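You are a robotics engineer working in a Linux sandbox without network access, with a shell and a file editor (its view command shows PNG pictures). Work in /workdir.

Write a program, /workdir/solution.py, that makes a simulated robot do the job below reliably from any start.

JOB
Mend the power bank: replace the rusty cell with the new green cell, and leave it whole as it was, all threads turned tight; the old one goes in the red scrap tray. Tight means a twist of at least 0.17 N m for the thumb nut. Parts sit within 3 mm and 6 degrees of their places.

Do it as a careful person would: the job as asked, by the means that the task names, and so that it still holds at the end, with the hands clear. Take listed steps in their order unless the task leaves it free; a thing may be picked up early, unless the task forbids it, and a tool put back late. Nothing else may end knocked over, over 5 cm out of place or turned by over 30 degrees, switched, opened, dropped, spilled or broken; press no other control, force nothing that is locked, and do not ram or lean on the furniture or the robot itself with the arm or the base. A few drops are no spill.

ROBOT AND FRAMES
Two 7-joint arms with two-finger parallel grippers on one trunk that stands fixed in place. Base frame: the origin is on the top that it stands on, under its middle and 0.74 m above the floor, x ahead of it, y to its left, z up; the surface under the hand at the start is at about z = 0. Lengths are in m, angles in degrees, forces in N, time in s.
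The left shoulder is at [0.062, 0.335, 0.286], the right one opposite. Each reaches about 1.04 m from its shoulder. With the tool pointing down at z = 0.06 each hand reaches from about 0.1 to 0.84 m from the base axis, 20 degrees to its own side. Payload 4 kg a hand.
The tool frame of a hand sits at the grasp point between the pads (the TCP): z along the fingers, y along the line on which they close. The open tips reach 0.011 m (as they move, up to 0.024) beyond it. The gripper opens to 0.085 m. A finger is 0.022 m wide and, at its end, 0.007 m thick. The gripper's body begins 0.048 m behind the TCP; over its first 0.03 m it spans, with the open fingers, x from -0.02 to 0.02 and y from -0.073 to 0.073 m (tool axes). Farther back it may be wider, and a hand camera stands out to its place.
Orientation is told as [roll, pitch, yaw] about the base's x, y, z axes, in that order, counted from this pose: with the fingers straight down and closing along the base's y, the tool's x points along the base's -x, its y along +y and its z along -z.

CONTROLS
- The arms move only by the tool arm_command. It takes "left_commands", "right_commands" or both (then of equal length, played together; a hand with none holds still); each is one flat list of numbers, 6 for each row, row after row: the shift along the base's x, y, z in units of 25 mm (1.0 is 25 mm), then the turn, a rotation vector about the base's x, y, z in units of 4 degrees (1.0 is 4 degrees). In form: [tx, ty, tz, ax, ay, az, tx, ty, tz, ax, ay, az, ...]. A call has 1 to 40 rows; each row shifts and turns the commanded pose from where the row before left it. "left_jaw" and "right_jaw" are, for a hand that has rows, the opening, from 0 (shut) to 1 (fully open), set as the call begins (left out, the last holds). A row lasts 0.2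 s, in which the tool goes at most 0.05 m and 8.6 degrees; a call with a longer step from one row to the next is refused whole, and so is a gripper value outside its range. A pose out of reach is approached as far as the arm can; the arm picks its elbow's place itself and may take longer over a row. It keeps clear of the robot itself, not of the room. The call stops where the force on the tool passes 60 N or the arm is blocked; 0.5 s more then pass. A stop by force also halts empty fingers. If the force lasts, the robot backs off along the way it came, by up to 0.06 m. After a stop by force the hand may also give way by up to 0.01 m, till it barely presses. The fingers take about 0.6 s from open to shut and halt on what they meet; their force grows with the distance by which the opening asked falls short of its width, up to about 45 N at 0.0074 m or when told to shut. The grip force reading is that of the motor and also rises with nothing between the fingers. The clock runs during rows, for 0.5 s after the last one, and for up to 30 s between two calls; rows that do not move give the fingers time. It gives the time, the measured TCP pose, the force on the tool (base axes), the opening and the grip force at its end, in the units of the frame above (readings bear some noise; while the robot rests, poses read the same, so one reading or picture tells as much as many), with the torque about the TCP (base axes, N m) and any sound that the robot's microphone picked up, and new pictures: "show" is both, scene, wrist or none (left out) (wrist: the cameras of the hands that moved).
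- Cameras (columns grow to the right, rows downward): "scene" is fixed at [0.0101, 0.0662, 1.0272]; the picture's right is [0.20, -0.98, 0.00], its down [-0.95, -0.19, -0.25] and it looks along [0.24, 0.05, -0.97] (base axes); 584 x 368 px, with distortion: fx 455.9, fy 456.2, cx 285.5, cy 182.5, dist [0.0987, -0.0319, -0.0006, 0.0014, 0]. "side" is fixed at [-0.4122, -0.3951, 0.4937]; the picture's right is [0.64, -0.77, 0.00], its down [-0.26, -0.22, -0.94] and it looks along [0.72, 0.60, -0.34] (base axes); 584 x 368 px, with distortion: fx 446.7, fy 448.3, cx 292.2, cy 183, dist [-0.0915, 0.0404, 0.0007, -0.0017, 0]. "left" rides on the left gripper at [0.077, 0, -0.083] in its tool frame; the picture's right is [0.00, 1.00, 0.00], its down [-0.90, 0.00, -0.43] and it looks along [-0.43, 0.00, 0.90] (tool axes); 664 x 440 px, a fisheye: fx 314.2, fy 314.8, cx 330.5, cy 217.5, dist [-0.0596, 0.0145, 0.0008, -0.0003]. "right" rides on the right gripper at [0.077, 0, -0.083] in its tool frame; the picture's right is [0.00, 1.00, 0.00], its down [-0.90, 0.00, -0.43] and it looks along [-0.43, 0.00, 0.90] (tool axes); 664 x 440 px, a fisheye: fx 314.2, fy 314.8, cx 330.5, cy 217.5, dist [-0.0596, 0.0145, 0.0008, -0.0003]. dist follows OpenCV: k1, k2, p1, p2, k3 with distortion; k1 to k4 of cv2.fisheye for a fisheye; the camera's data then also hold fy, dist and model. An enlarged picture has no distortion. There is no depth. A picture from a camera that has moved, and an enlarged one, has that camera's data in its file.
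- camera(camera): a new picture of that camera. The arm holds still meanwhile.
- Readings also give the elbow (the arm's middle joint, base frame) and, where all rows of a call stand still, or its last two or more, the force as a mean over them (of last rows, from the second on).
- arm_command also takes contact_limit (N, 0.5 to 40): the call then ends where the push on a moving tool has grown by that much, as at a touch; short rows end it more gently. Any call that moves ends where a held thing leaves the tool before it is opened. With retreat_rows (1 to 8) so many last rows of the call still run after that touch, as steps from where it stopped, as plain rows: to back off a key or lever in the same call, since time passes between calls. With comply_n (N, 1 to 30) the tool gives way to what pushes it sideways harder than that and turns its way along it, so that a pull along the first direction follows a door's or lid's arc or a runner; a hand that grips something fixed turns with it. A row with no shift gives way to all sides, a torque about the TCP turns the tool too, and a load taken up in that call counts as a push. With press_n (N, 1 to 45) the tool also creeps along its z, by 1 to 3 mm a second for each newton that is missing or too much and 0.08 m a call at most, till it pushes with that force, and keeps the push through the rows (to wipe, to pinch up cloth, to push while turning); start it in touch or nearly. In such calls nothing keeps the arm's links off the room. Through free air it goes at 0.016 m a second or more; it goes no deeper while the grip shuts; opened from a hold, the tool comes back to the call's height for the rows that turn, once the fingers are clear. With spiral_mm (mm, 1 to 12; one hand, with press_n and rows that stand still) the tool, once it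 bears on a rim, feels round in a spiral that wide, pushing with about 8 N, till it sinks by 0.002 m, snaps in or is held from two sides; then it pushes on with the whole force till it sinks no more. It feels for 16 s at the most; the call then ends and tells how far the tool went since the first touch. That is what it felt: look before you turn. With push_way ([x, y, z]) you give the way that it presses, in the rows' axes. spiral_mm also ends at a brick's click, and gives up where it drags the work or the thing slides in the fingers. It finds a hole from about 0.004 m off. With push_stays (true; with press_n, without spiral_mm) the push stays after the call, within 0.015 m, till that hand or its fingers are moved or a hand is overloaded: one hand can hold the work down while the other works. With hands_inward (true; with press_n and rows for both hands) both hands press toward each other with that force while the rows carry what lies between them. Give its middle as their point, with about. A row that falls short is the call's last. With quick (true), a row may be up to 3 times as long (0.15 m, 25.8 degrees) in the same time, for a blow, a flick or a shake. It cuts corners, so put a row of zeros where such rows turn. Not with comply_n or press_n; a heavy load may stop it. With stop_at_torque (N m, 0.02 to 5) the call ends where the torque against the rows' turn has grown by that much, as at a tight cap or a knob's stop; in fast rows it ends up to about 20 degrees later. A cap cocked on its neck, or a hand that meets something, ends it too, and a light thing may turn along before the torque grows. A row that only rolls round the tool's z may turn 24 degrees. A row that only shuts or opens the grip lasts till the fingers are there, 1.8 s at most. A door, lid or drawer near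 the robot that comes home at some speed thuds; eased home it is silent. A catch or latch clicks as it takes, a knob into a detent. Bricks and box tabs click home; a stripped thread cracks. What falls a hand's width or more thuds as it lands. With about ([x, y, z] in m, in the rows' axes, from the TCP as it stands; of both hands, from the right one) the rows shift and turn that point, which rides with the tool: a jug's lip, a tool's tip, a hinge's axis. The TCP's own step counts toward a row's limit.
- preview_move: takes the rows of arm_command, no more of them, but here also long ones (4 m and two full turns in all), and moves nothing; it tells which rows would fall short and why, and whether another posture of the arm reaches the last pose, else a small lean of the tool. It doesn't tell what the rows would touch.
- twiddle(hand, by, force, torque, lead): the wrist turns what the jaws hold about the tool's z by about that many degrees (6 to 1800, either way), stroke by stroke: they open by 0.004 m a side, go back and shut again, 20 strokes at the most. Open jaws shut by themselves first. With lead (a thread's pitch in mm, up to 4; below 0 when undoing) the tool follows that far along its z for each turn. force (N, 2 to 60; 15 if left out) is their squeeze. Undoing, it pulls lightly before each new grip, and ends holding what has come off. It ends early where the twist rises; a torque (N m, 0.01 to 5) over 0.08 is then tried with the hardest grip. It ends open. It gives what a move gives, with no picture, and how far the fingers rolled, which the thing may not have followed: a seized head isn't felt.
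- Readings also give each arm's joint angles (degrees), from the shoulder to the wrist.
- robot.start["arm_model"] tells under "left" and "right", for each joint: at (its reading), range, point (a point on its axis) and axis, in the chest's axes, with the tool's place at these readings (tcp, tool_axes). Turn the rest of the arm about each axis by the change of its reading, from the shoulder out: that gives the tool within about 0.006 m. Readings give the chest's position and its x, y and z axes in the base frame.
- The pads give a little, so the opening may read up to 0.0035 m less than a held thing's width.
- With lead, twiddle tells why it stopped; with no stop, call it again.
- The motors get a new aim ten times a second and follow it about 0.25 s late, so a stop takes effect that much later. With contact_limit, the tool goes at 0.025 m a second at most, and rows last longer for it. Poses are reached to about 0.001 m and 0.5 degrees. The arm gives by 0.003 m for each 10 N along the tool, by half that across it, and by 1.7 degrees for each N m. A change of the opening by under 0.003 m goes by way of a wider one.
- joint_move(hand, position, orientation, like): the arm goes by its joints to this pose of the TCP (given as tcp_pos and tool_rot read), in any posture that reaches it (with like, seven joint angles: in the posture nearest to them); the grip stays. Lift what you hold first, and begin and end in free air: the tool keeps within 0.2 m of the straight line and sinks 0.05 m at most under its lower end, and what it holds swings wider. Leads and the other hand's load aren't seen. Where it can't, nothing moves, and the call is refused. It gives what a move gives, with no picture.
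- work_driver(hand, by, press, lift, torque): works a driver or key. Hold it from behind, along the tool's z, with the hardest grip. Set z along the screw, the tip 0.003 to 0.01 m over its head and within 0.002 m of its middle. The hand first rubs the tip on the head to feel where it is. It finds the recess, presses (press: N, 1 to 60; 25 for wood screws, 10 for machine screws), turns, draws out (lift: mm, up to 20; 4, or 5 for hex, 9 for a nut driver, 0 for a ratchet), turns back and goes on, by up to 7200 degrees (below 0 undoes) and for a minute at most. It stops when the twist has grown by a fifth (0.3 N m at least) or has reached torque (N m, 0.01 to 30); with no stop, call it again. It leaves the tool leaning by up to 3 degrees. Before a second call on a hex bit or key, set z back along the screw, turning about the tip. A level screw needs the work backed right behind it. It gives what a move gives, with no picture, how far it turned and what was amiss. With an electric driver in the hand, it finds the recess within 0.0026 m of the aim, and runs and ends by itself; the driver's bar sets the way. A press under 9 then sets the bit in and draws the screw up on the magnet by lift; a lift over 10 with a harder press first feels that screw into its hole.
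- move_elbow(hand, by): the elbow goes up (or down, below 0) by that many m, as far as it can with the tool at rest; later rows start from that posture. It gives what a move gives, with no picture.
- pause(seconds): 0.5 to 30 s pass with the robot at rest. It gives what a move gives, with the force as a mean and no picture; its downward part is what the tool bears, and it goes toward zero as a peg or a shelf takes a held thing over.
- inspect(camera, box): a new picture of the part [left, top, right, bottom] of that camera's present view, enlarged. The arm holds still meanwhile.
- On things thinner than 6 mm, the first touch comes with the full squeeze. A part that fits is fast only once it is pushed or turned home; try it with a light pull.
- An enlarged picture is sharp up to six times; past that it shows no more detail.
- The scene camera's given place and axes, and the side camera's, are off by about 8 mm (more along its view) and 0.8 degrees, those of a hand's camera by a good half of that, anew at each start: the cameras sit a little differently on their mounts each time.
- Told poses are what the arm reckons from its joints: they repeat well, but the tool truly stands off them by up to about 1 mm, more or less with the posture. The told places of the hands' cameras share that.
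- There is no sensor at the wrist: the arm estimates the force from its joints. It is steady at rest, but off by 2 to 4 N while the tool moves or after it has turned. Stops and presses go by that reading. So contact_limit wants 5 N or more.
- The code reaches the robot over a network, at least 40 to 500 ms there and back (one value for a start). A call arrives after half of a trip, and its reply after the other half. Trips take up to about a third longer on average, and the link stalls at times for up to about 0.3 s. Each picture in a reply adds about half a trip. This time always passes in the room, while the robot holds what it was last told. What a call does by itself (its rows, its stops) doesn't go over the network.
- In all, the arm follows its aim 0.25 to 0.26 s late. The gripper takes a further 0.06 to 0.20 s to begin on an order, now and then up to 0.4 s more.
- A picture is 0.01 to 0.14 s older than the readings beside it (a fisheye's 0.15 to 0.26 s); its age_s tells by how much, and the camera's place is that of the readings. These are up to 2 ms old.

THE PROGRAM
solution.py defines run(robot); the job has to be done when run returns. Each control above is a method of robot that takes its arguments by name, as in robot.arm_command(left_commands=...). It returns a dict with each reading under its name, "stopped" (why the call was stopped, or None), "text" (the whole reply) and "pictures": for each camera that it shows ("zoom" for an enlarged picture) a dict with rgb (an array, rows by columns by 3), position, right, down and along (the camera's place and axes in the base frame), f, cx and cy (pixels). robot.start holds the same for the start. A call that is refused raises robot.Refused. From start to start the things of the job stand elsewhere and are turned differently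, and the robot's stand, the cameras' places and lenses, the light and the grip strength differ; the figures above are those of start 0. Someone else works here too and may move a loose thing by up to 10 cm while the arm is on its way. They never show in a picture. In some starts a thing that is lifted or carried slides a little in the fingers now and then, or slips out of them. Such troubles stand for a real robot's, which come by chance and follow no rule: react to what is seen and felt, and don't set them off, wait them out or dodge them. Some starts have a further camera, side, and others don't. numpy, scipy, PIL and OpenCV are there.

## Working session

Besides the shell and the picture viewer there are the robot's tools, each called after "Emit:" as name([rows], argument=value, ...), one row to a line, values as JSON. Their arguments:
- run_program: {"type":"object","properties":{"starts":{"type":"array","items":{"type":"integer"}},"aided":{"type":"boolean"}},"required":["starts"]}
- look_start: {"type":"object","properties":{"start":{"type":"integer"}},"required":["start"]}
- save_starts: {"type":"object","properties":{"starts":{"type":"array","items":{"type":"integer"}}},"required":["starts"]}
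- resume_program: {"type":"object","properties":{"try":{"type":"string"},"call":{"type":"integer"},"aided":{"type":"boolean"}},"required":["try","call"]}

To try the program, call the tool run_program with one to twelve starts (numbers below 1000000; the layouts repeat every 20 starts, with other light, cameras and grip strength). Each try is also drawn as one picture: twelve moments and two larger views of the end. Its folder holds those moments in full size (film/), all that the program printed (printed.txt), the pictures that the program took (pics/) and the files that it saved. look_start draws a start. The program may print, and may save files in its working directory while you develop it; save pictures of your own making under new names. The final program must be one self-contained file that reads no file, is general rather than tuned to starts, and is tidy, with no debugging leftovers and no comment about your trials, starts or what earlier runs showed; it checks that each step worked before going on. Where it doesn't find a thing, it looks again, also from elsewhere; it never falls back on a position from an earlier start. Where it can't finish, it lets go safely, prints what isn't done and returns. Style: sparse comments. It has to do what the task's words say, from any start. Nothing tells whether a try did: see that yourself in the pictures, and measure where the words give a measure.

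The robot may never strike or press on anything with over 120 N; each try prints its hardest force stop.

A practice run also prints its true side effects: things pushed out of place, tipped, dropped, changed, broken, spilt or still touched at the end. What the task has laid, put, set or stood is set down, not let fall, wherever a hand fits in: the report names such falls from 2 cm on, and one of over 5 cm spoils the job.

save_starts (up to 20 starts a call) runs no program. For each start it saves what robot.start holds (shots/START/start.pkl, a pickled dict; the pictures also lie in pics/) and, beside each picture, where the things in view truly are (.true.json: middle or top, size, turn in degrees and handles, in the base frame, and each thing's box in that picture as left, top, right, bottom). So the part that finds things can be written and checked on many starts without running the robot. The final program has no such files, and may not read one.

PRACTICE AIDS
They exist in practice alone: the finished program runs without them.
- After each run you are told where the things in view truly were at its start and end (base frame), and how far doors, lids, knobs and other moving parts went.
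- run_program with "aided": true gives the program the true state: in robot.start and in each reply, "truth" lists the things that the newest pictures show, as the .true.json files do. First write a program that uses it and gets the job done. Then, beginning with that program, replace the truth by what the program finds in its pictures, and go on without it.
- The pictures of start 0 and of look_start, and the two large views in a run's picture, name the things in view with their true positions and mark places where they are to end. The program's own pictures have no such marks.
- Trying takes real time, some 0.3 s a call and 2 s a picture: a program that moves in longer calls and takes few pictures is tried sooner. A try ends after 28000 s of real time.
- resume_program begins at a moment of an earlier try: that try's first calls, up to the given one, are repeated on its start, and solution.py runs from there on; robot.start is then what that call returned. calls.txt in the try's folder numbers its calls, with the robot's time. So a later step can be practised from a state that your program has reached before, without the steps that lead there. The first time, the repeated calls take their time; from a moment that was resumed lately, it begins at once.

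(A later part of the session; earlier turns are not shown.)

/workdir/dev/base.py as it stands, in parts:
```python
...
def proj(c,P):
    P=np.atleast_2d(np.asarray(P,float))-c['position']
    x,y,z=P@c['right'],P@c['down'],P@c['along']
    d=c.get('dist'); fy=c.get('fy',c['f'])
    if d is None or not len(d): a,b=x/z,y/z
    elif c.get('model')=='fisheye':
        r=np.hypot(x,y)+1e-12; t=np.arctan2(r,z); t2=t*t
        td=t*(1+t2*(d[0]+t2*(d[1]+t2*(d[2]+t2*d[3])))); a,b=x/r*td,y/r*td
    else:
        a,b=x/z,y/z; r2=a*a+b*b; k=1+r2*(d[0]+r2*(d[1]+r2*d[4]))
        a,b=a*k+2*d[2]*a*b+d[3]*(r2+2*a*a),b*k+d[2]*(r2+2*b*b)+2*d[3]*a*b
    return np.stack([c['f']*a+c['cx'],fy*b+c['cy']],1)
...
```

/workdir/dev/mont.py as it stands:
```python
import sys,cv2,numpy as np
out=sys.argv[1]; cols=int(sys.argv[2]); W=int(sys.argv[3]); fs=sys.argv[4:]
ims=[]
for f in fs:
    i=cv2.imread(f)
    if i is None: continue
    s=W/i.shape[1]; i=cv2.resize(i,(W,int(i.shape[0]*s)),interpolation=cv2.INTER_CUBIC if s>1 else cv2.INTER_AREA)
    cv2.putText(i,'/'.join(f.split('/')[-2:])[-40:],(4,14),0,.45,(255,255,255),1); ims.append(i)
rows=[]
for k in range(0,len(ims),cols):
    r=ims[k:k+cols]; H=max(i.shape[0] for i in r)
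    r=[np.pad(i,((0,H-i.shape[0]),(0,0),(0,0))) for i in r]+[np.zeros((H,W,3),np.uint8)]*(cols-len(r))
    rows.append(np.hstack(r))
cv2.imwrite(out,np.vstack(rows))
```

View /workdir/pics/m1.png

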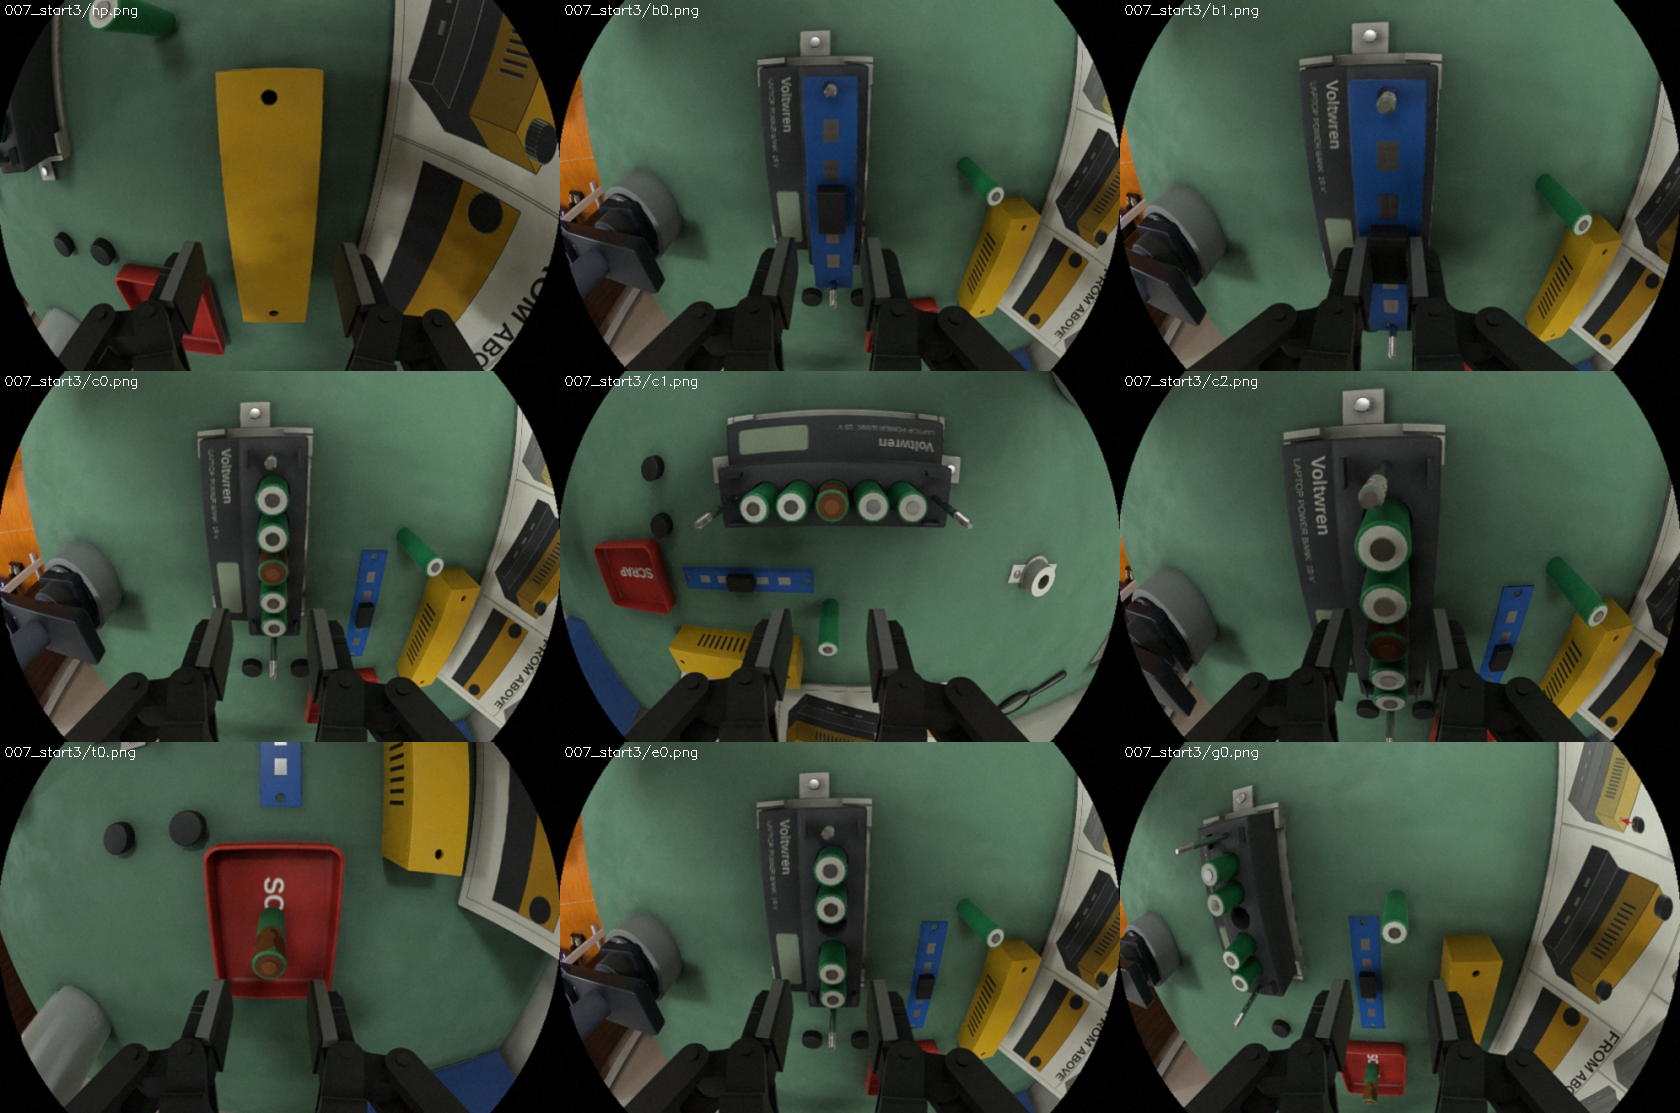

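View /workdir/pics/m2.png

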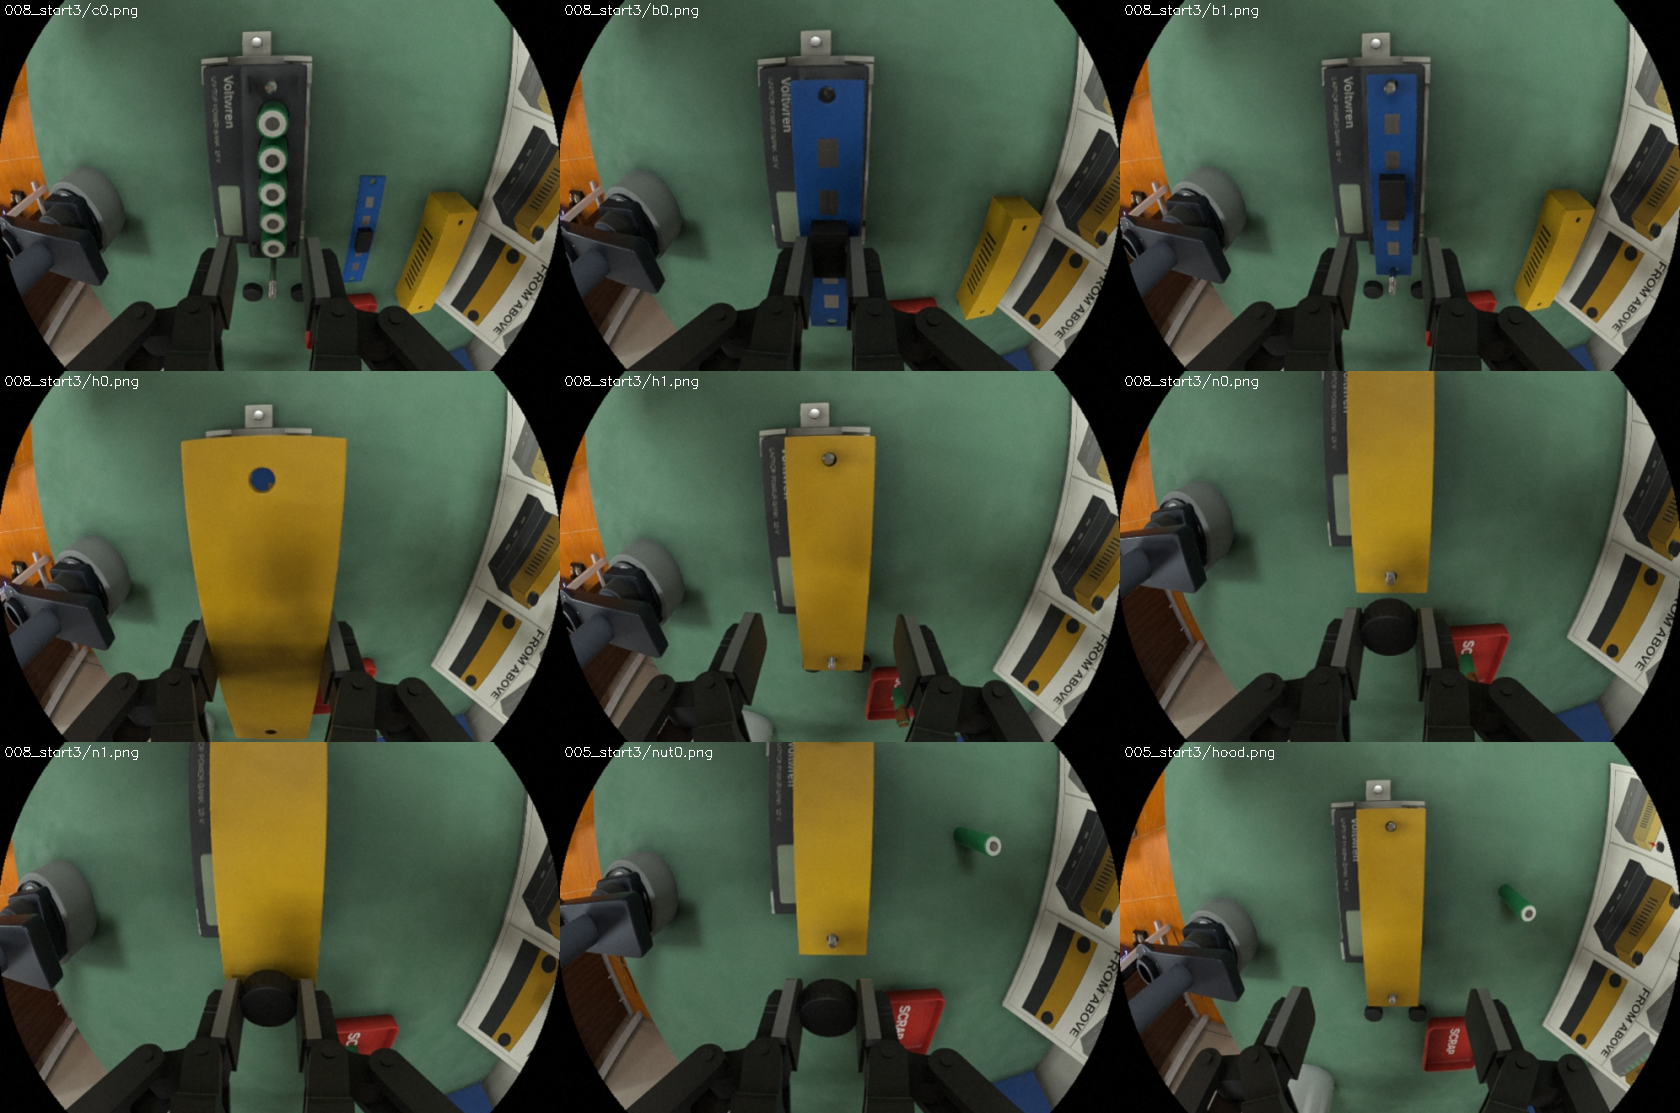

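```bash
cd /workdir && python3 dev/mont.py pics/m1.png 4 480 $(for i in $(seq 0 19); do echo shots/$i/pics/000_scene.png; done); python3 - <<'E'
import json,pickle,glob
for i in range(20):
    T={}
    for f in glob.glob(f'shots/{i}/pics/*.true.json'):
        for t in json.load(open(f))['things']:
            T.setdefault(t['name'],t)
    s=pickle.load(open(f'shots/{i}/start.pkl','rb'))
    g=lambda n:(T[n].get('centre') or T[n].get('top'))[:2]+[T[n]['yaw']] if n in T else None
    print(i,'hood',g('yellow hood'),'cell',g('green cell'),'tray',g('red scrap tray'),'leaf',g('leaflet'),'L',[round(x,2) for x in s['left_tcp_pos']],'R',[round(x,2) for x in s['right_tcp_pos']],[k for k in T if k not in('yellow hood','green cell','red scrap tray','leaflet','thumb nut','scrap','power bank','ring binder','magnifying glass')])
E
```

```text
0 hood [0.228, 0.06, -90.0] cell [0.159, 0.293, -106.0] tray [0.368, 0.116, -95.0] leaf [0.583, -0.055, -99.0] L [0.46, 0.43, 0.3] R [0.38, -0.03, 0.32] ['white key', 'orange key']
1 hood [0.228, -0.09, -90.0] cell [0.381, 0.078, 70.0] tray [0.314, -0.195, 93.0] leaf [0.578, -0.111, -98.0] L [0.54, 0.05, 0.32] R [0.42, -0.44, 0.36] []
2 hood [0.228, 0.01, -90.0] cell [0.337, 0.097, 116.0] tray [0.318, -0.24, -90.0] leaf [0.566, -0.098, -102.0] L [0.44, 0.13, 0.33] R [0.4, -0.23, 0.36] []
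3 hood [0.228, 0.06, -90.0] cell [0.353, 0.054, -60.0] tray [0.318, -0.19, -90.0] leaf [0.587, 0.03, -93.0] L [0.42, 0.2, 0.29] R [0.5, -0.21, 0.29] []
4 hood [0.228, -0.09, -90.0] cell [0.393, -0.01, -79.0] tray [0.318, -0.34, -90.0] leaf [0.58, -0.101, -92.0] L [0.46, -0.04, 0.36] R [0.41, -0.42, 0.31] []
5 hood [0.228, 0.06, -90.0] cell [0.247, 0.187, 111.0] tray [0.318, -0.19, -90.0] leaf [0.511, 0.132, -92.0] L [0.47, 0.28, 0.36] R [0.54, -0.09, 0.29] []
6 hood [0.228, 0.06, -90.0] cell [0.371, 0.011, -139.0] tray [0.318, -0.19, -90.0] leaf [0.537, -0.036, -87.0] L [0.41, 0.21, 0.34] R [0.44, -0.15, 0.31] []
7 hood [0.228, -0.04, -90.0] cell [0.285, -0.165, 62.0] tray [0.318, -0.29, -90.0] leaf [0.52, -0.117, -96.0] L [0.54, 0.06, 0.29] R [0.51, -0.41, 0.32] []
8 hood [0.228, -0.04, -90.0] cell [0.391, 0.202, 143.0] tray [0.318, -0.29, -90.0] leaf [0.516, -0.057, -94.0] L [0.44, 0.13, 0.3] R [0.46, -0.29, 0.29] []
9 hood [0.228, -0.09, -90.0] cell [0.3, 0.011, 159.0] tray None leaf [0.523, -0.123, -73.0] L [0.46, 0.02, 0.37] R [0.46, -0.52, 0.37] []
10 hood [0.228, 0.06, -90.0] cell [0.113, 0.147, 3.0] tray [0.318, -0.19, -90.0] leaf [0.527, 0.136, -89.0] L [0.33, 0.17, 0.37] R [0.37, -0.07, 0.35] []
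11 hood [0.228, -0.04, -90.0] cell [0.197, 0.141, 24.0] tray [0.318, -0.29, -90.0] leaf [0.534, -0.154, -76.0] L [0.54, 0.09, 0.28] R [0.45, -0.31, 0.36] []
12 hood [0.204, 0.093, -135.0] cell [0.35, 0.151, -163.0] tray [0.091, -0.147, -135.0] leaf [0.427, -0.016, -132.0] L [0.42, 0.35, 0.32] R [0.38, -0.02, 0.32] ['white key', 'orange key']
13 hood [0.228, 0.06, -90.0] cell [0.345, 0.134, 20.0] tray [0.318, -0.19, -90.0] leaf [0.54, 0.001, -95.0] L [0.42, 0.19, 0.28] R [0.44, -0.12, 0.31] []
14 hood [0.178, -0.09, -90.0] cell [0.172, 0.2, -50.0] tray [0.268, -0.34, -90.0] leaf [0.487, -0.213, -103.0] L [0.46, -0.06, 0.38] R [0.44, -0.53, 0.3] []
15 hood [0.228, -0.04, -90.0] cell [0.416, -0.131, 174.0] tray [0.318, -0.29, -90.0] leaf [0.549, 0.01, -89.0] L [0.46, 0.01, 0.37] R [0.42, -0.34, 0.37] []
16 hood [0.228, 0.06, -90.0] cell [0.242, 0.277, -106.0] tray [0.318, -0.19, -90.0] leaf [0.533, -0.019, -83.0] L [0.47, 0.27, 0.29] R [0.45, -0.08, 0.28] []
17 hood [0.228, -0.04, -90.0] cell [0.091, -0.032, 177.0] tray [0.269, -0.199, 13.0] leaf [0.568, -0.168, -107.0] L [0.54, 0.07, 0.31] R [0.43, -0.33, 0.29] []
18 hood [0.228, -0.04, -90.0] cell [0.268, 0.32, -52.0] tray [0.318, -0.29, -90.0] leaf [0.521, -0.123, -88.0] L [0.37, 0.09, 0.35] R [0.48, -0.26, 0.29] []
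19 hood [0.228, 0.06, -90.0] cell [0.341, 0.162, 123.0] tray [0.318, -0.19, -90.0] leaf [0.558, 0.033, -90.0] L [0.45, 0.31, 0.37] R [0.45, -0.09, 0.28] []
```

View /workdir/pics/m1.png

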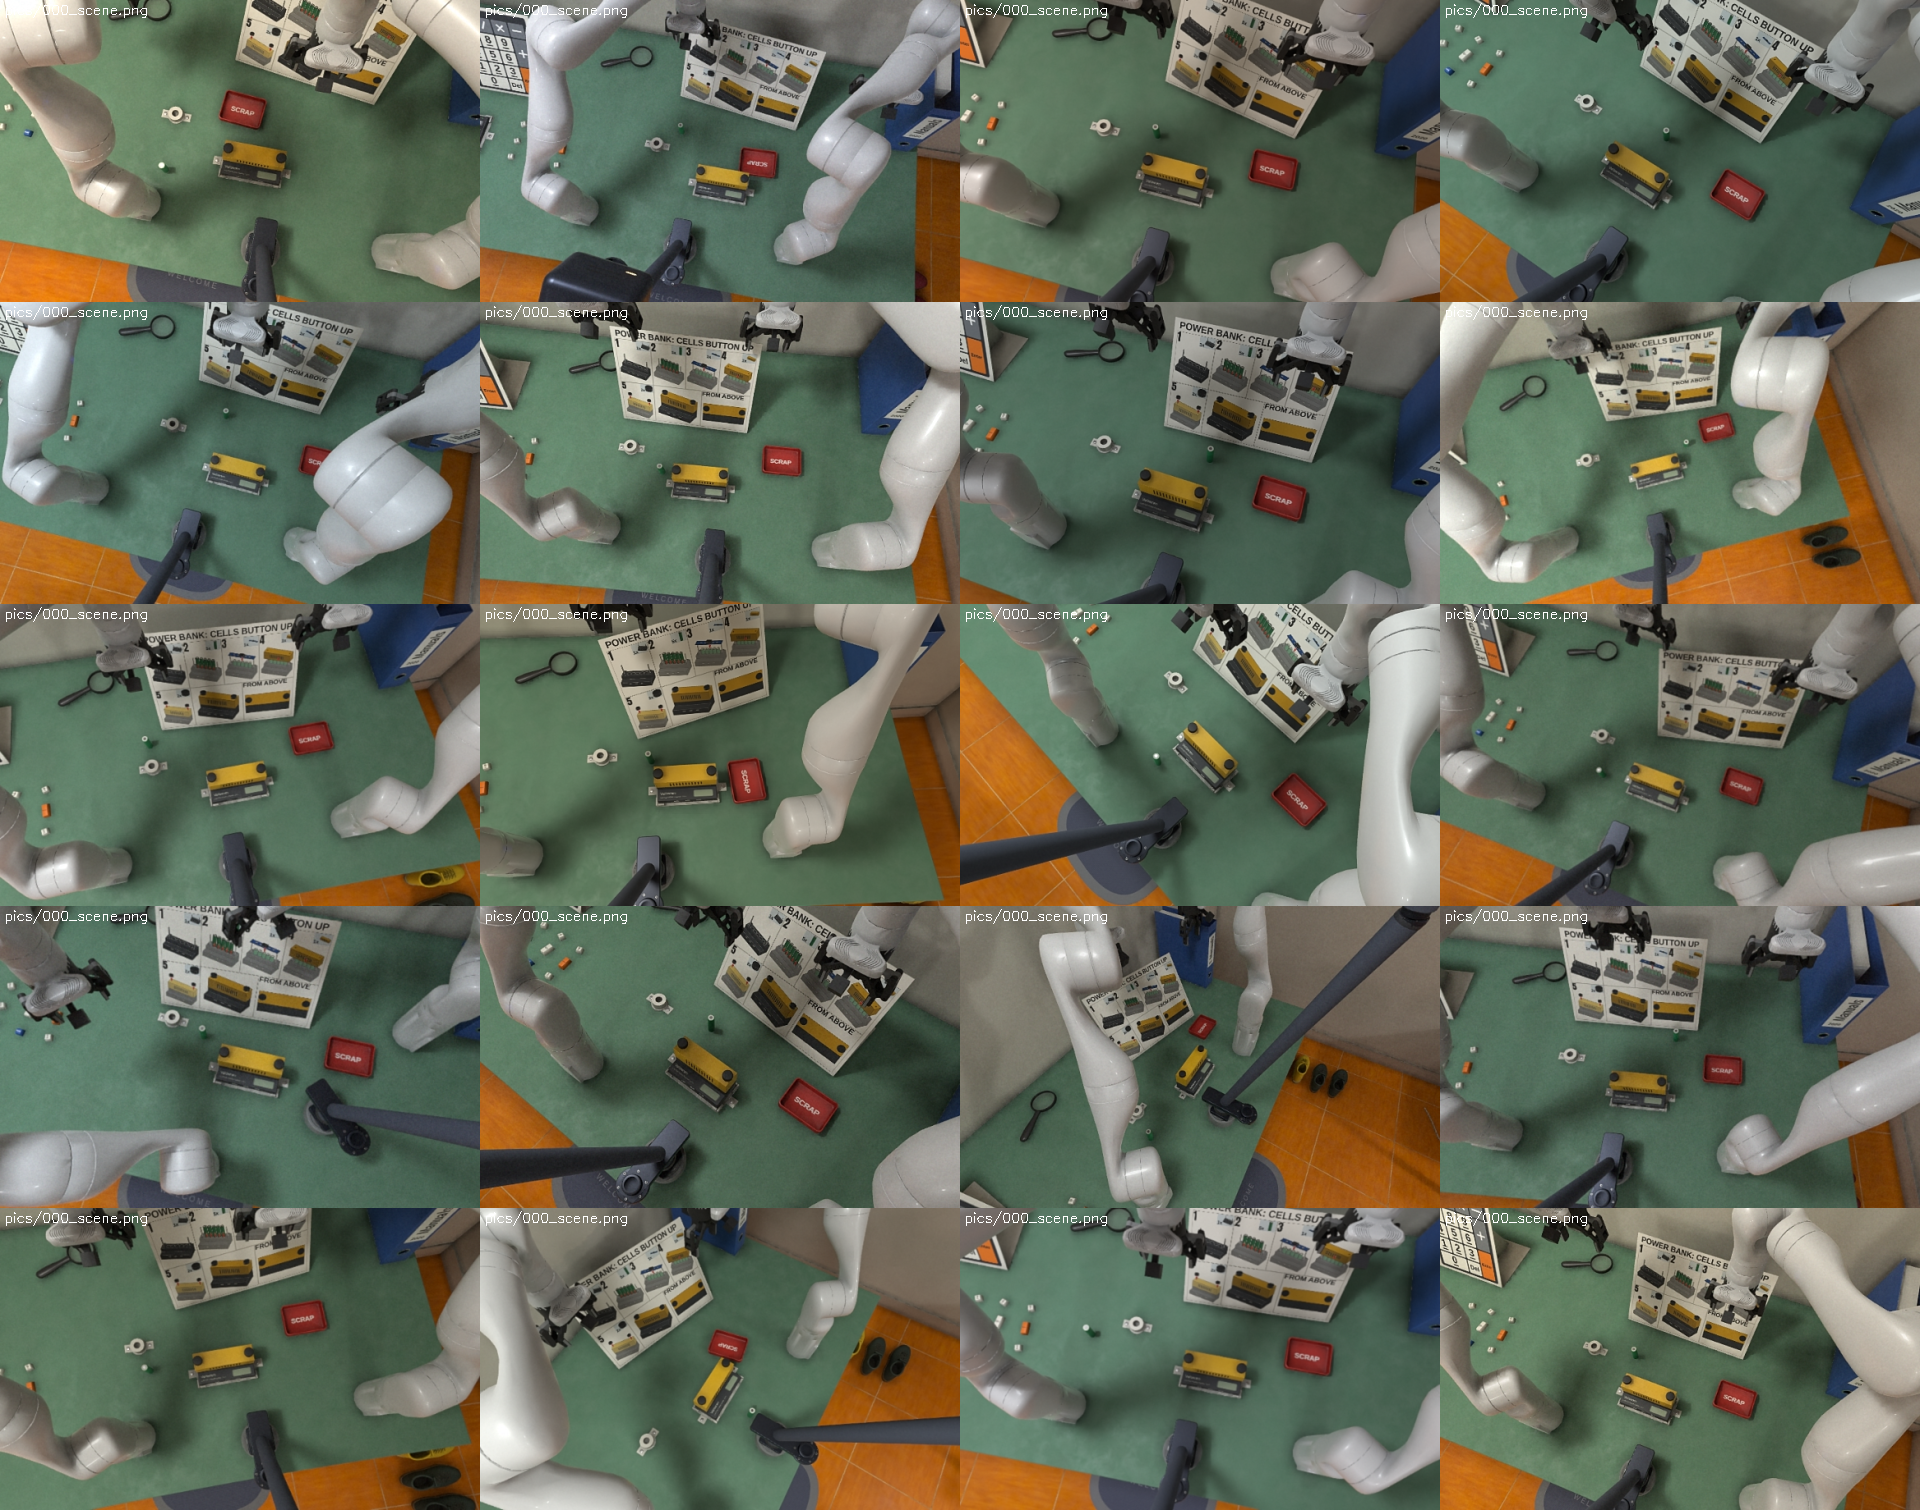

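```bash
cd /workdir && python3 dev/mont.py pics/m1.png 4 440 runs/007_start3/c0z.png runs/007_start3/c3z.png runs/007_start3/g1z.png runs/007_start3/g2z.png runs/008_start3/n0z.png runs/008_start3/h1z.png runs/008_start3/b0z.png runs/005_start3/nutp0z.png; sed -n 1,60p runs/008_start3/solution.py | grep -n "def run" ; ls runs/008_start3/pics | head; cat runs/008_start3/calls.txt | tail -5
```

```text
255_zoom.json
255_zoom.png
276_right.json
276_right.png
277_zoom.json
277_zoom.png
283_right.json
283_right.png
284_zoom.json
284_zoom.png
314 451.5 s arm_command
315 452.3 s arm_command
316 453.7 s arm_command
317 453.8 s camera
318 454.0 s inspect
```

View /workdir/pics/m1.png

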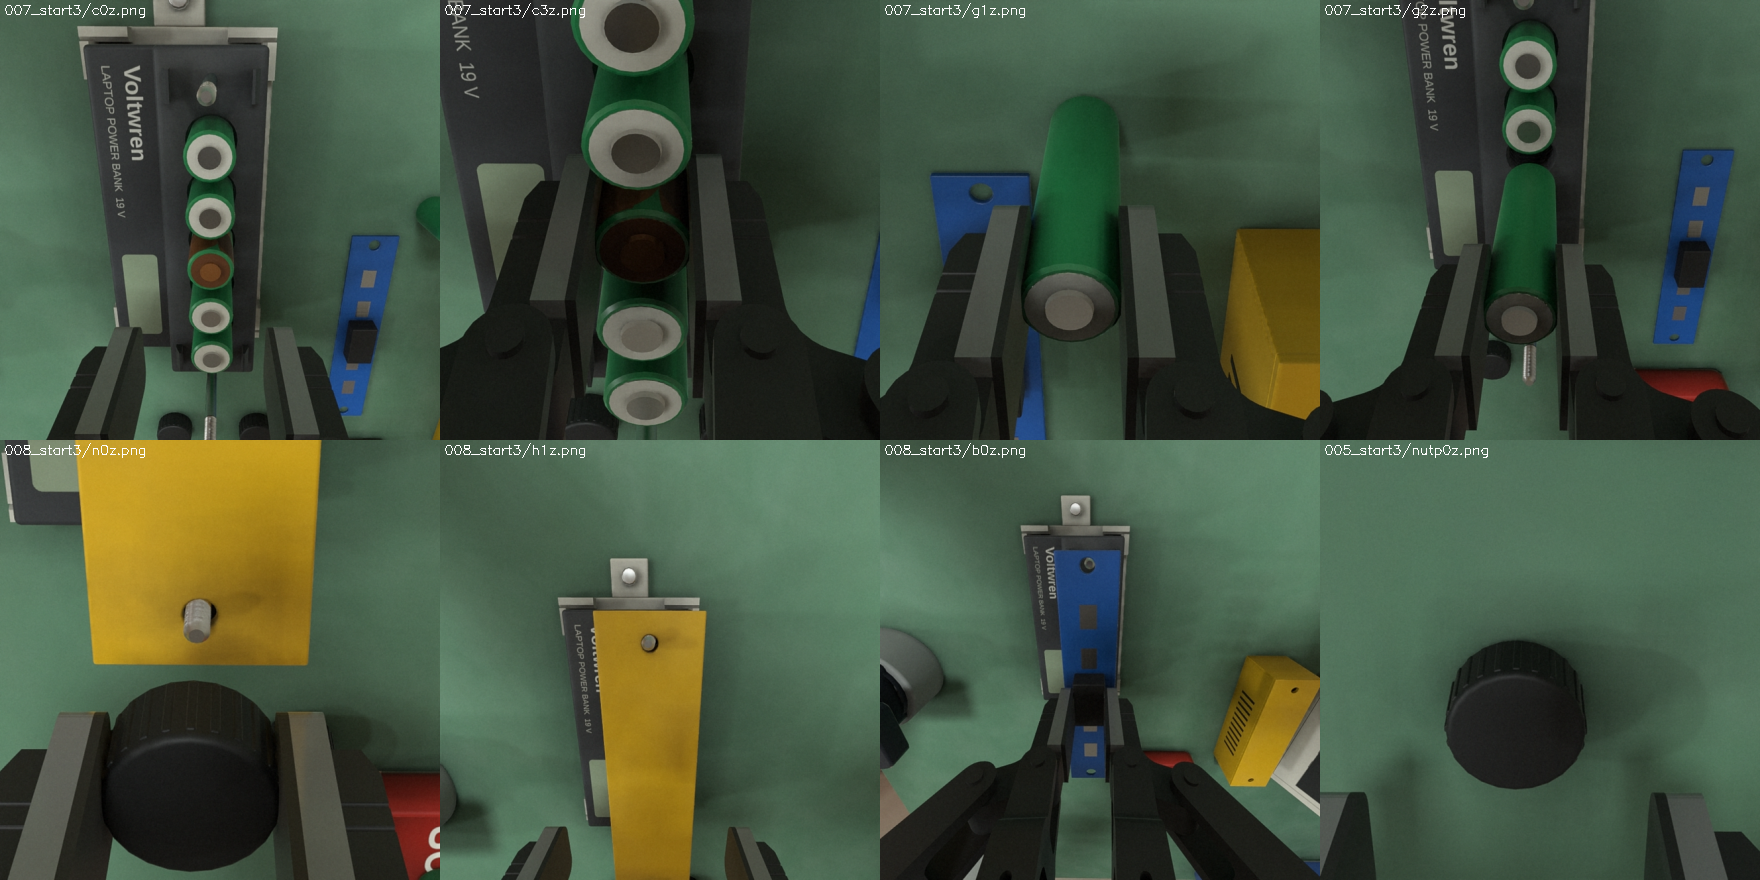

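```bash
mkdir -p /workdir/src && cd /workdir && cat > src/1_vision.py <<'E'
"""Mend the power bank: open it, swap the rusty cell for the new one, close it again."""
from dataclasses import dataclass, field
from functools import cached_property

import cv2
import numpy as np
from numpy.linalg import inv, norm
from scipy import ndimage, optimize
from scipy.spatial.transform import Rotation


class Trouble(Exception):
    """A step did not work."""


# ---------------------------------------------------------------- geometry

def pose(position=(0, 0, 0), axes=np.eye(3)):
    matrix = np.eye(4)
    matrix[:3, :3], matrix[:3, 3] = axes, position
    return matrix


def spin(axis, degrees):
    return Rotation.from_euler(axis, degrees, degrees=True).as_matrix()


def apply(frame, points):
    return np.asarray(points) @ frame[:3, :3].T + frame[:3, 3]


def shifted(frame, x=0., y=0., z=0.):
    return pose((x, y, z)) @ frame


def nudged(frame, step):
    """The frame shifted by step[:3] and turned about its origin by step[3:] degrees."""
    turn = Rotation.from_rotvec(step[3:], degrees=True).as_matrix()
    return pose(frame[:3, 3] + step[:3], turn @ frame[:3, :3])


def difference(frame, start):
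    """The step that nudges start into frame."""
    turn = Rotation.from_matrix(frame[:3, :3] @ start[:3, :3].T).as_rotvec(degrees=True)
    return np.r_[frame[:3, 3] - start[:3, 3], turn]


def wrap(degrees, period=360):
    return (degrees + period / 2) % period - period / 2


def bearing(vector):
    return np.degrees(np.arctan2(vector[1], vector[0]))


def tilt(frame):
    return np.degrees(np.arccos(np.clip(frame[2, 2], -1, 1)))


def apart(a, b):
    return norm(a[:2, 3] - b[:2, 3])


def box(xs, ys, zs):
    return np.array([(x, y, z) for x in xs for y in ys for z in zs])


def block(length, width, height):
    return box(*[(-size / 2, size / 2) for size in (length, width, height)])


def lathe(*profile):
    """Corners of a round solid, from (radius, height) pairs."""
    angles = np.linspace(0, 2 * np.pi, 36, endpoint=False)
    return np.array([(r * np.cos(a), r * np.sin(a), z) for r, z in profile for a in angles])


def ramp(value, zero, one):
    return np.clip((value - zero) / (one - zero), 0, 1)


# ---------------------------------------------------------------- pictures

TABLE_TINT = np.exp([-.4, 0, -.3])

# Soft colour classes; r and b are log ratios to green, light is relative to the table.
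COLOURS = {
    'table': lambda r, b, light: ramp(np.hypot(r + .4, b + .3), .3, .2),
    'yellow': lambda r, b, light: ramp(b, -.65, -.95) * ramp(abs(r - .27), .42, .3),
    'blue': lambda r, b, light: ramp(b, .2, .4) * ramp(r, -.2, -.4),
    'red': lambda r, b, light: ramp(r, .6, .8) * ramp(b, -.5, -.3),
    'green': lambda r, b, light: ramp(r, -.65, -.9) * ramp(b, -.15, -.3),
    'rust': lambda r, b, light: ramp(r, .1, .3) * ramp(b, -.2, -.4) * ramp(r, 1., .85),
    'white': lambda r, b, light: ramp(np.hypot(r, b), .35, .22) * ramp(light, .6, .85),
    'black': lambda r, b, light: ramp(np.hypot(r, b), .45, .3) * ramp(light, .65, .45),
    'bare': lambda r, b, light: ramp(b, -1., -.6),
}


def finger_solids(opening):
    """Convex pieces that cover the gripper, in the tool frame."""
    inner = opening / 2 - .001
    pad = box((-.012, .012), (inner, inner + .0105), (-.016, .025))
    root = box((-.0145, .0145), (inner + .001, inner + .019), (-.03, .006))
    knuckle = box((-.021, .021), (.008, .064), (-.07, -.056))
    link = np.vstack([box((-.021, .021), (inner + .001, inner + .024), (-.03, -.012)), knuckle])
    palm = box((-.022, .022), (-.04, .04), (-.075, -.047))
    return [palm] + [piece * (1, side, 1) for piece in (pad, root, link) for side in (1, -1)]


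@dataclass
class Eye:
    """What has been learnt about a hand camera."""
    table: np.ndarray = None
    mount: np.ndarray = field(default_factory=pose)
    calibrated: bool = False


class View:
    """A hand camera's picture, with the camera's pose and lens."""

    def __init__(self, picture, eye, tool, opening):
        self.eye, self.tool = eye, tool
        axes = np.column_stack([picture[key] for key in ('right', 'down', 'along')])
        self.told = pose(picture['position'], Rotation.from_matrix(axes).as_matrix())
        self.focal = np.array([picture['f'], picture.get('fy', picture['f'])])
        self.centre = np.array([picture['cx'], picture['cy']])
        self.bend = picture['dist'] if picture.get('model') == 'fisheye' else None
        self.rgb = cv2.GaussianBlur(picture['rgb'].astype(np.float32), (0, 0), .7)
        self.scores = {}
        self.clear = np.ones(self.rgb.shape[:2], np.uint8)
        if self.bend is not None:
            rim = self.clear.shape[1] // 2 - 10
            self.clear = cv2.circle(self.clear * 0, self.centre.astype(int), rim, 1, -1)
        for piece in finger_solids(opening):
            self.cover(piece, tool)
        if eye.table is None:
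            eye.table = self.table_colour()

    @property
    def camera(self):
        return self.told @ self.eye.mount

    def pixels(self, local):
        """Pixels of points given in the camera's frame."""
        side = np.hypot(local[..., 0], local[..., 1]) + 1e-12
        if self.bend is None:
            radius = side / np.maximum(local[..., 2], 1e-3)
        else:
            angle = np.minimum(np.arctan2(side, local[..., 2]), 1.4)
            radius = angle * np.polyval([*self.bend[::-1], 1], angle ** 2)
        return local[..., :2] * (radius / side)[..., None] * self.focal + self.centre

    def project(self, points):
        return self.pixels(apply(inv(self.camera), points))

    def on_plane(self, pixel, height):
        """The point at that height that a pixel of a whole picture shows."""
        flat = (pixel - self.centre) / self.focal
        angle = radius = norm(flat) + 1e-9
        for _ in range(8):
            angle = radius / np.polyval([*self.bend[::-1], 1], angle ** 2)
        ray = self.camera[:3, :3] @ [*flat / radius * np.sin(angle), np.cos(angle)]
        return self.camera[:3, 3] + ray * (height - self.camera[2, 3]) / min(ray[2], -1e-3)

    def outline(self, solid, frame):
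        """Points round the silhouette of a convex solid, in the solid's own frame."""
        local = apply(inv(self.camera) @ frame, solid)
        flat = local[:, :2] / np.maximum(local[:, 2:], 1e-3)
        order = cv2.convexHull(flat.astype(np.float32), returnPoints=False).ravel()
        order = np.r_[order, order[0]]
        run = np.r_[0, np.cumsum(norm(np.diff(self.pixels(local[order]), axis=0), axis=1))]
        stops = np.linspace(0, run[-1], int(np.clip(run[-1] / 3, 24, 160)), endpoint=False)
        return np.column_stack([np.interp(stops, run, column) for column in solid[order].T])

    def silhouette(self, solid, frame):
        return self.project(apply(frame, self.outline(solid, frame))).astype(np.float32)

    def cover(self, solid, frame):
        """Disregard the pixels that this solid takes up."""
        cv2.fillPoly(self.clear, [self.silhouette(solid, frame).round().astype(np.int32)], 0)

    def table_colour(self):
        seen = self.rgb[self.clear > 0]
        greenish = seen[(seen[:, 1] > 1.15 * seen[:, 0]) & (seen[:, 1] > 1.03 * seen[:, 2])]
        if len(greenish) < .05 * len(seen):
            raise Trouble('the table is not in view')
        return np.median(greenish / greenish[:, 1:2], axis=0) * np.median(greenish[:, 1])

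    @cached_property
    def shades(self):
        level = self.rgb / self.eye.table * TABLE_TINT
        red, green, blue = np.log(level + .02).transpose(2, 0, 1)
        return red - green, blue - green, level.mean(axis=2) / TABLE_TINT.mean()

    def score(self, colours):
        """How much each pixel looks like one of the named colours, from 0 to 1."""
        if colours not in self.scores:
            layers = [COLOURS[name](*self.shades) for name in colours.split()]
            self.scores[colours] = np.minimum(sum(layers), 1).astype(np.float32)
        return self.scores[colours]

    def share(self, colours, points):
        """The mean score at those of the points that are in plain view."""
        pixels = self.project(points)
        seen = sample(self.clear, pixels) > 0
        return sample(self.score(colours), pixels)[seen].mean() if seen.any() else np.nan

    def edges(self, solid, colours, frame, reach):
        """Seek the solid's colour edge within reach of its expected silhouette.

        Gives the outline points whose edge was found, the edge pixels, their normals,
        and how many points were in plain view."""
        points = self.outline(solid, frame)
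        pixels = self.project(apply(frame, points))
        normals = (np.roll(pixels, -1, 0) - np.roll(pixels, 1, 0))[:, ::-1] * (1, -1)
        normals /= norm(normals, axis=1, keepdims=True) + 1e-9
        normals *= np.sign(np.sum(normals * (pixels - pixels.mean(0))))
        span = max(2., reach * self.focal[0] / norm(frame[:3, 3] - self.camera[:3, 3]))
        steps = np.arange(-np.ceil(span) - 4, np.ceil(span) + 4.1, .5)
        lines = pixels[:, None] + steps[:, None] * normals[:, None]
        clear = ndimage.minimum_filter1d(sample(self.clear, lines), 9, axis=1) > 0
        fall = ndimage.correlate1d(sample(self.score(colours), lines), [1] * 5 + [0] * 3 + [-1] * 5, axis=1) / 5
        fall = fall * clear * (abs(steps) <= span)
        best = np.argmax(fall - .2 * abs(steps) / span, axis=1)
        found = fall[np.arange(len(best)), best] > .4
        slope = np.sum(np.gradient(sample(self.rgb, lines), axis=1) ** 2, axis=2)
        offset = steps[best]
        for _ in range(3):
            weight = slope * np.exp(-(steps - offset[:, None]) ** 2 / 4.5) + 1e-9
            offset = weight @ steps / weight.sum(axis=1)
        edge = pixels + offset[:, None] * normals
        return points[found], edge[found], normals[found], np.sum(clear[:, len(steps) // 2] | found)


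def sample(image, pixels):
    pixels = np.atleast_2d(pixels).astype(np.float32)
    flat = pixels.reshape(-1, pixels.shape[-2], 2)
    values = cv2.remap(image, flat, None, cv2.INTER_LINEAR)
    return values.reshape(pixels.shape[:-1] + image.shape[2:])


def fit(views, solid, colours, frames, spread, reach):
    """Fit parameters, with a Gaussian prior round zero, to a solid's edges in the views.

    frames(parameters) gives the solid's pose for each view. Returns the parameters and
    the share of the visible outline that the fit explains."""
    spread = np.asarray(spread, float)
    free = spread > 0
    values = np.zeros(free.sum() + 1)

    def parameters(values):
        full = np.zeros(len(spread))
        full[free] = values[:-1] * spread[free]
        return full

    def misses(values):
        """Pixel distances to the edges; the last value swells the whole outline."""
        return [np.sum((view.project(apply(frame, points)) - edge) * normals, axis=1) + values[-1] * .4
                for view, frame, (points, edge, normals, _) in zip(views, frames(parameters(values)), found)]

    def cost(values, slack):
        miss = np.concatenate(misses(values))
        return np.r_[miss / np.sqrt(1 + abs(miss) / slack), values]

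    for share, slack in (1, 3), (.6, 2), (.3, 1), (0, .4), (0, .4):
        found = [view.edges(solid, colours, frame, max(reach * share, .0012))
                 for view, frame in zip(views, frames(parameters(values)))]
        if sum(len(points) for points, *_ in found) < 8:
            return parameters(values), 0.
        values = optimize.least_squares(cost, values, args=(slack,), method='lm', xtol=1e-4, ftol=1e-4).x
    explained = sum(np.sum(abs(miss) < 1.2) for miss in misses(values))
    return parameters(values), explained / max(sum(visible for *_, visible in found), 16)


def refine(views, solid, colours, frame, spread, reach):
    """Fit the pose of a solid that stands still; gives the pose and the fit's quality."""
    step, quality = fit(views, solid, colours, lambda step: [nudged(frame, step)] * len(views), spread, reach)
    return nudged(frame, step), quality
E
cat > dev/vt.py <<'E'
import sys,pickle,json,numpy as np,cv2,time
exec(open('/workdir/src/1_vision.py').read())
MOUNT=pose([.077,0,-.083],np.column_stack([[0,1,0],[-.9008,0,-.4343],[-.4343,0,.9008]]))
def mk(path,eye,w):
    c=pickle.load(open(path,'rb'))
    told=pose(c['position'],np.column_stack([c[k] for k in('right','down','along')]))
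    return View(c,eye,told@inv(MOUNT),w)
def show(v,polys=(),scale=1):
    im=np.clip(v.rgb*1.3,0,255).astype(np.uint8)[...,::-1].copy()
    im=cv2.resize(im,None,fx=scale,fy=scale)
    cs,_=cv2.findContours(cv2.resize(v.clear,None,fx=scale,fy=scale,interpolation=0),cv2.RETR_LIST,cv2.CHAIN_APPROX_NONE)
    cv2.drawContours(im,cs,-1,(255,0,255),1)
    for p in polys:
        for q in p: cv2.circle(im,tuple(np.round((np.array(q)+.5)*scale*16-8).astype(int)),16,(0,0,255),-1,shift=4)
    return im
def grid(ims,cols,path,w=None):
    h=max(i.shape[0] for i in ims); W=max(i.shape[1] for i in ims)
    ims=[cv2.copyMakeBorder(i,0,h-i.shape[0],0,W-i.shape[1],0) for i in ims]
    while len(ims)%cols: ims.append(ims[0]*0)
    g=np.vstack([np.hstack(ims[i:i+cols]) for i in range(0,len(ims),cols)])
    if w: g=cv2.resize(g,None,fx=w/g.shape[1],fy=w/g.shape[1],interpolation=cv2.INTER_AREA)
    cv2.imwrite(path,g)
E
cat > /tmp/t1.py <<'E'
exec(open('/workdir/dev/vt.py').read())
eye=Eye()
L=[('007_start3/b0',.03),('007_start3/hp',.06),('008_start3/n0',.024),('008_start3/h0',.043),('007_start3/b1',.016),('007_start3/g2',.018)]
vs=[mk(f'runs/{n}.pkl',eye,w) for n,w in L]
print(eye.table)
grid([show(v) for v in vs],3,'pics/m1.png')
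E
python3 /tmp/t1.py
```

```text
[66.55999  90.8692   72.558815]
```

View /workdir/pics/m1.png

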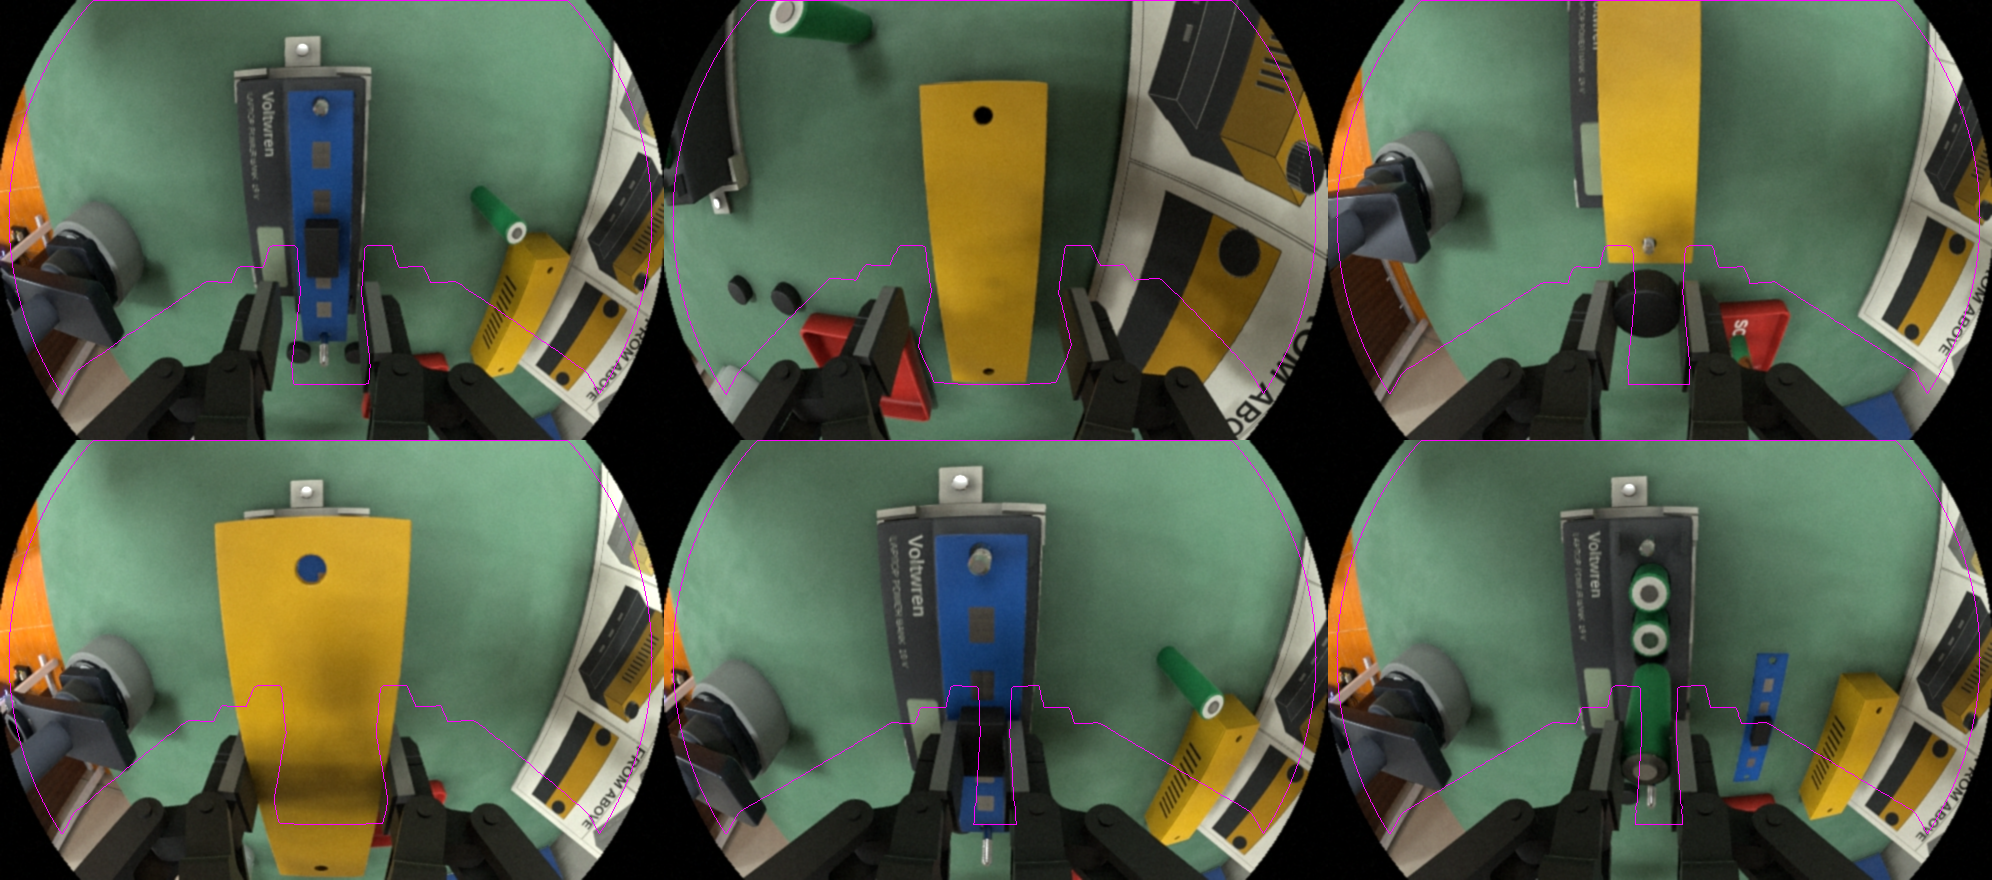

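```bash
cd /workdir && cat > /tmp/t2.py <<'E'
exec(open('/workdir/dev/vt.py').read())
HOOD=block(.16,.044,.0465)
eye=Eye()
L=[('005_start3/hood',.06),('008_start3/h1',.06),('005_start3/nut0',.024),('005_start3/nut1',.024)]
vs=[mk(f'runs/{n}.pkl',eye,w) for n,w in L]
H=pose([.228,.06,.07525],spin('z',-90))
for v in vs: print(np.round(v.tool[:3,3],4),np.round(v.told[:3,3],4))
pol=[v.silhouette(HOOD,H) for v in vs]
def frames(s):
    m=nudged(pose(),s[:6]); h=nudged(H,s[6:])
    return [v.told@inv(m)@inv(v.told)@h for v in vs]
t=time.time()
s,q=fit(vs,HOOD,'yellow',frames,[.005,.005,.007,.5,.5,.5,.0005,.0005,0,0,0,.3],.02)
print(np.round(s,4),q,time.time()-t)
eye.mount=nudged(pose(),s[:6])
vs=[mk(f'runs/{n}.pkl',eye,w) for n,w in L]
print('camera in tool',np.round((MOUNT@eye.mount)[:3,3],4))
grid([show(v,[p,v.silhouette(HOOD,nudged(H,s[6:]))]) for v,p in zip(vs,pol)],2,'pics/m1.png')
E
python3 /tmp/t2.py
```

```text
[0.2287 0.0602 0.1995] [0.2283 0.1375 0.2822]
[0.2277 0.0586 0.1582] [0.2279 0.1359 0.2409]
[ 0.2271 -0.0078  0.177 ] [0.2267 0.0689 0.2603]
[0.2275 0.1273 0.1766] [0.227  0.2044 0.2595]
[ 6.200e-03 -9.700e-03  1.110e-02 -6.830e-02 -5.487e-01 -7.337e-01
 -1.000e-04 -0.000e+00  0.000e+00  0.000e+00  0.000e+00  2.820e-01] 0.9250493096646942 0.40140652656555176
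camera in tool [ 0.0809  0.0062 -0.0688]
```

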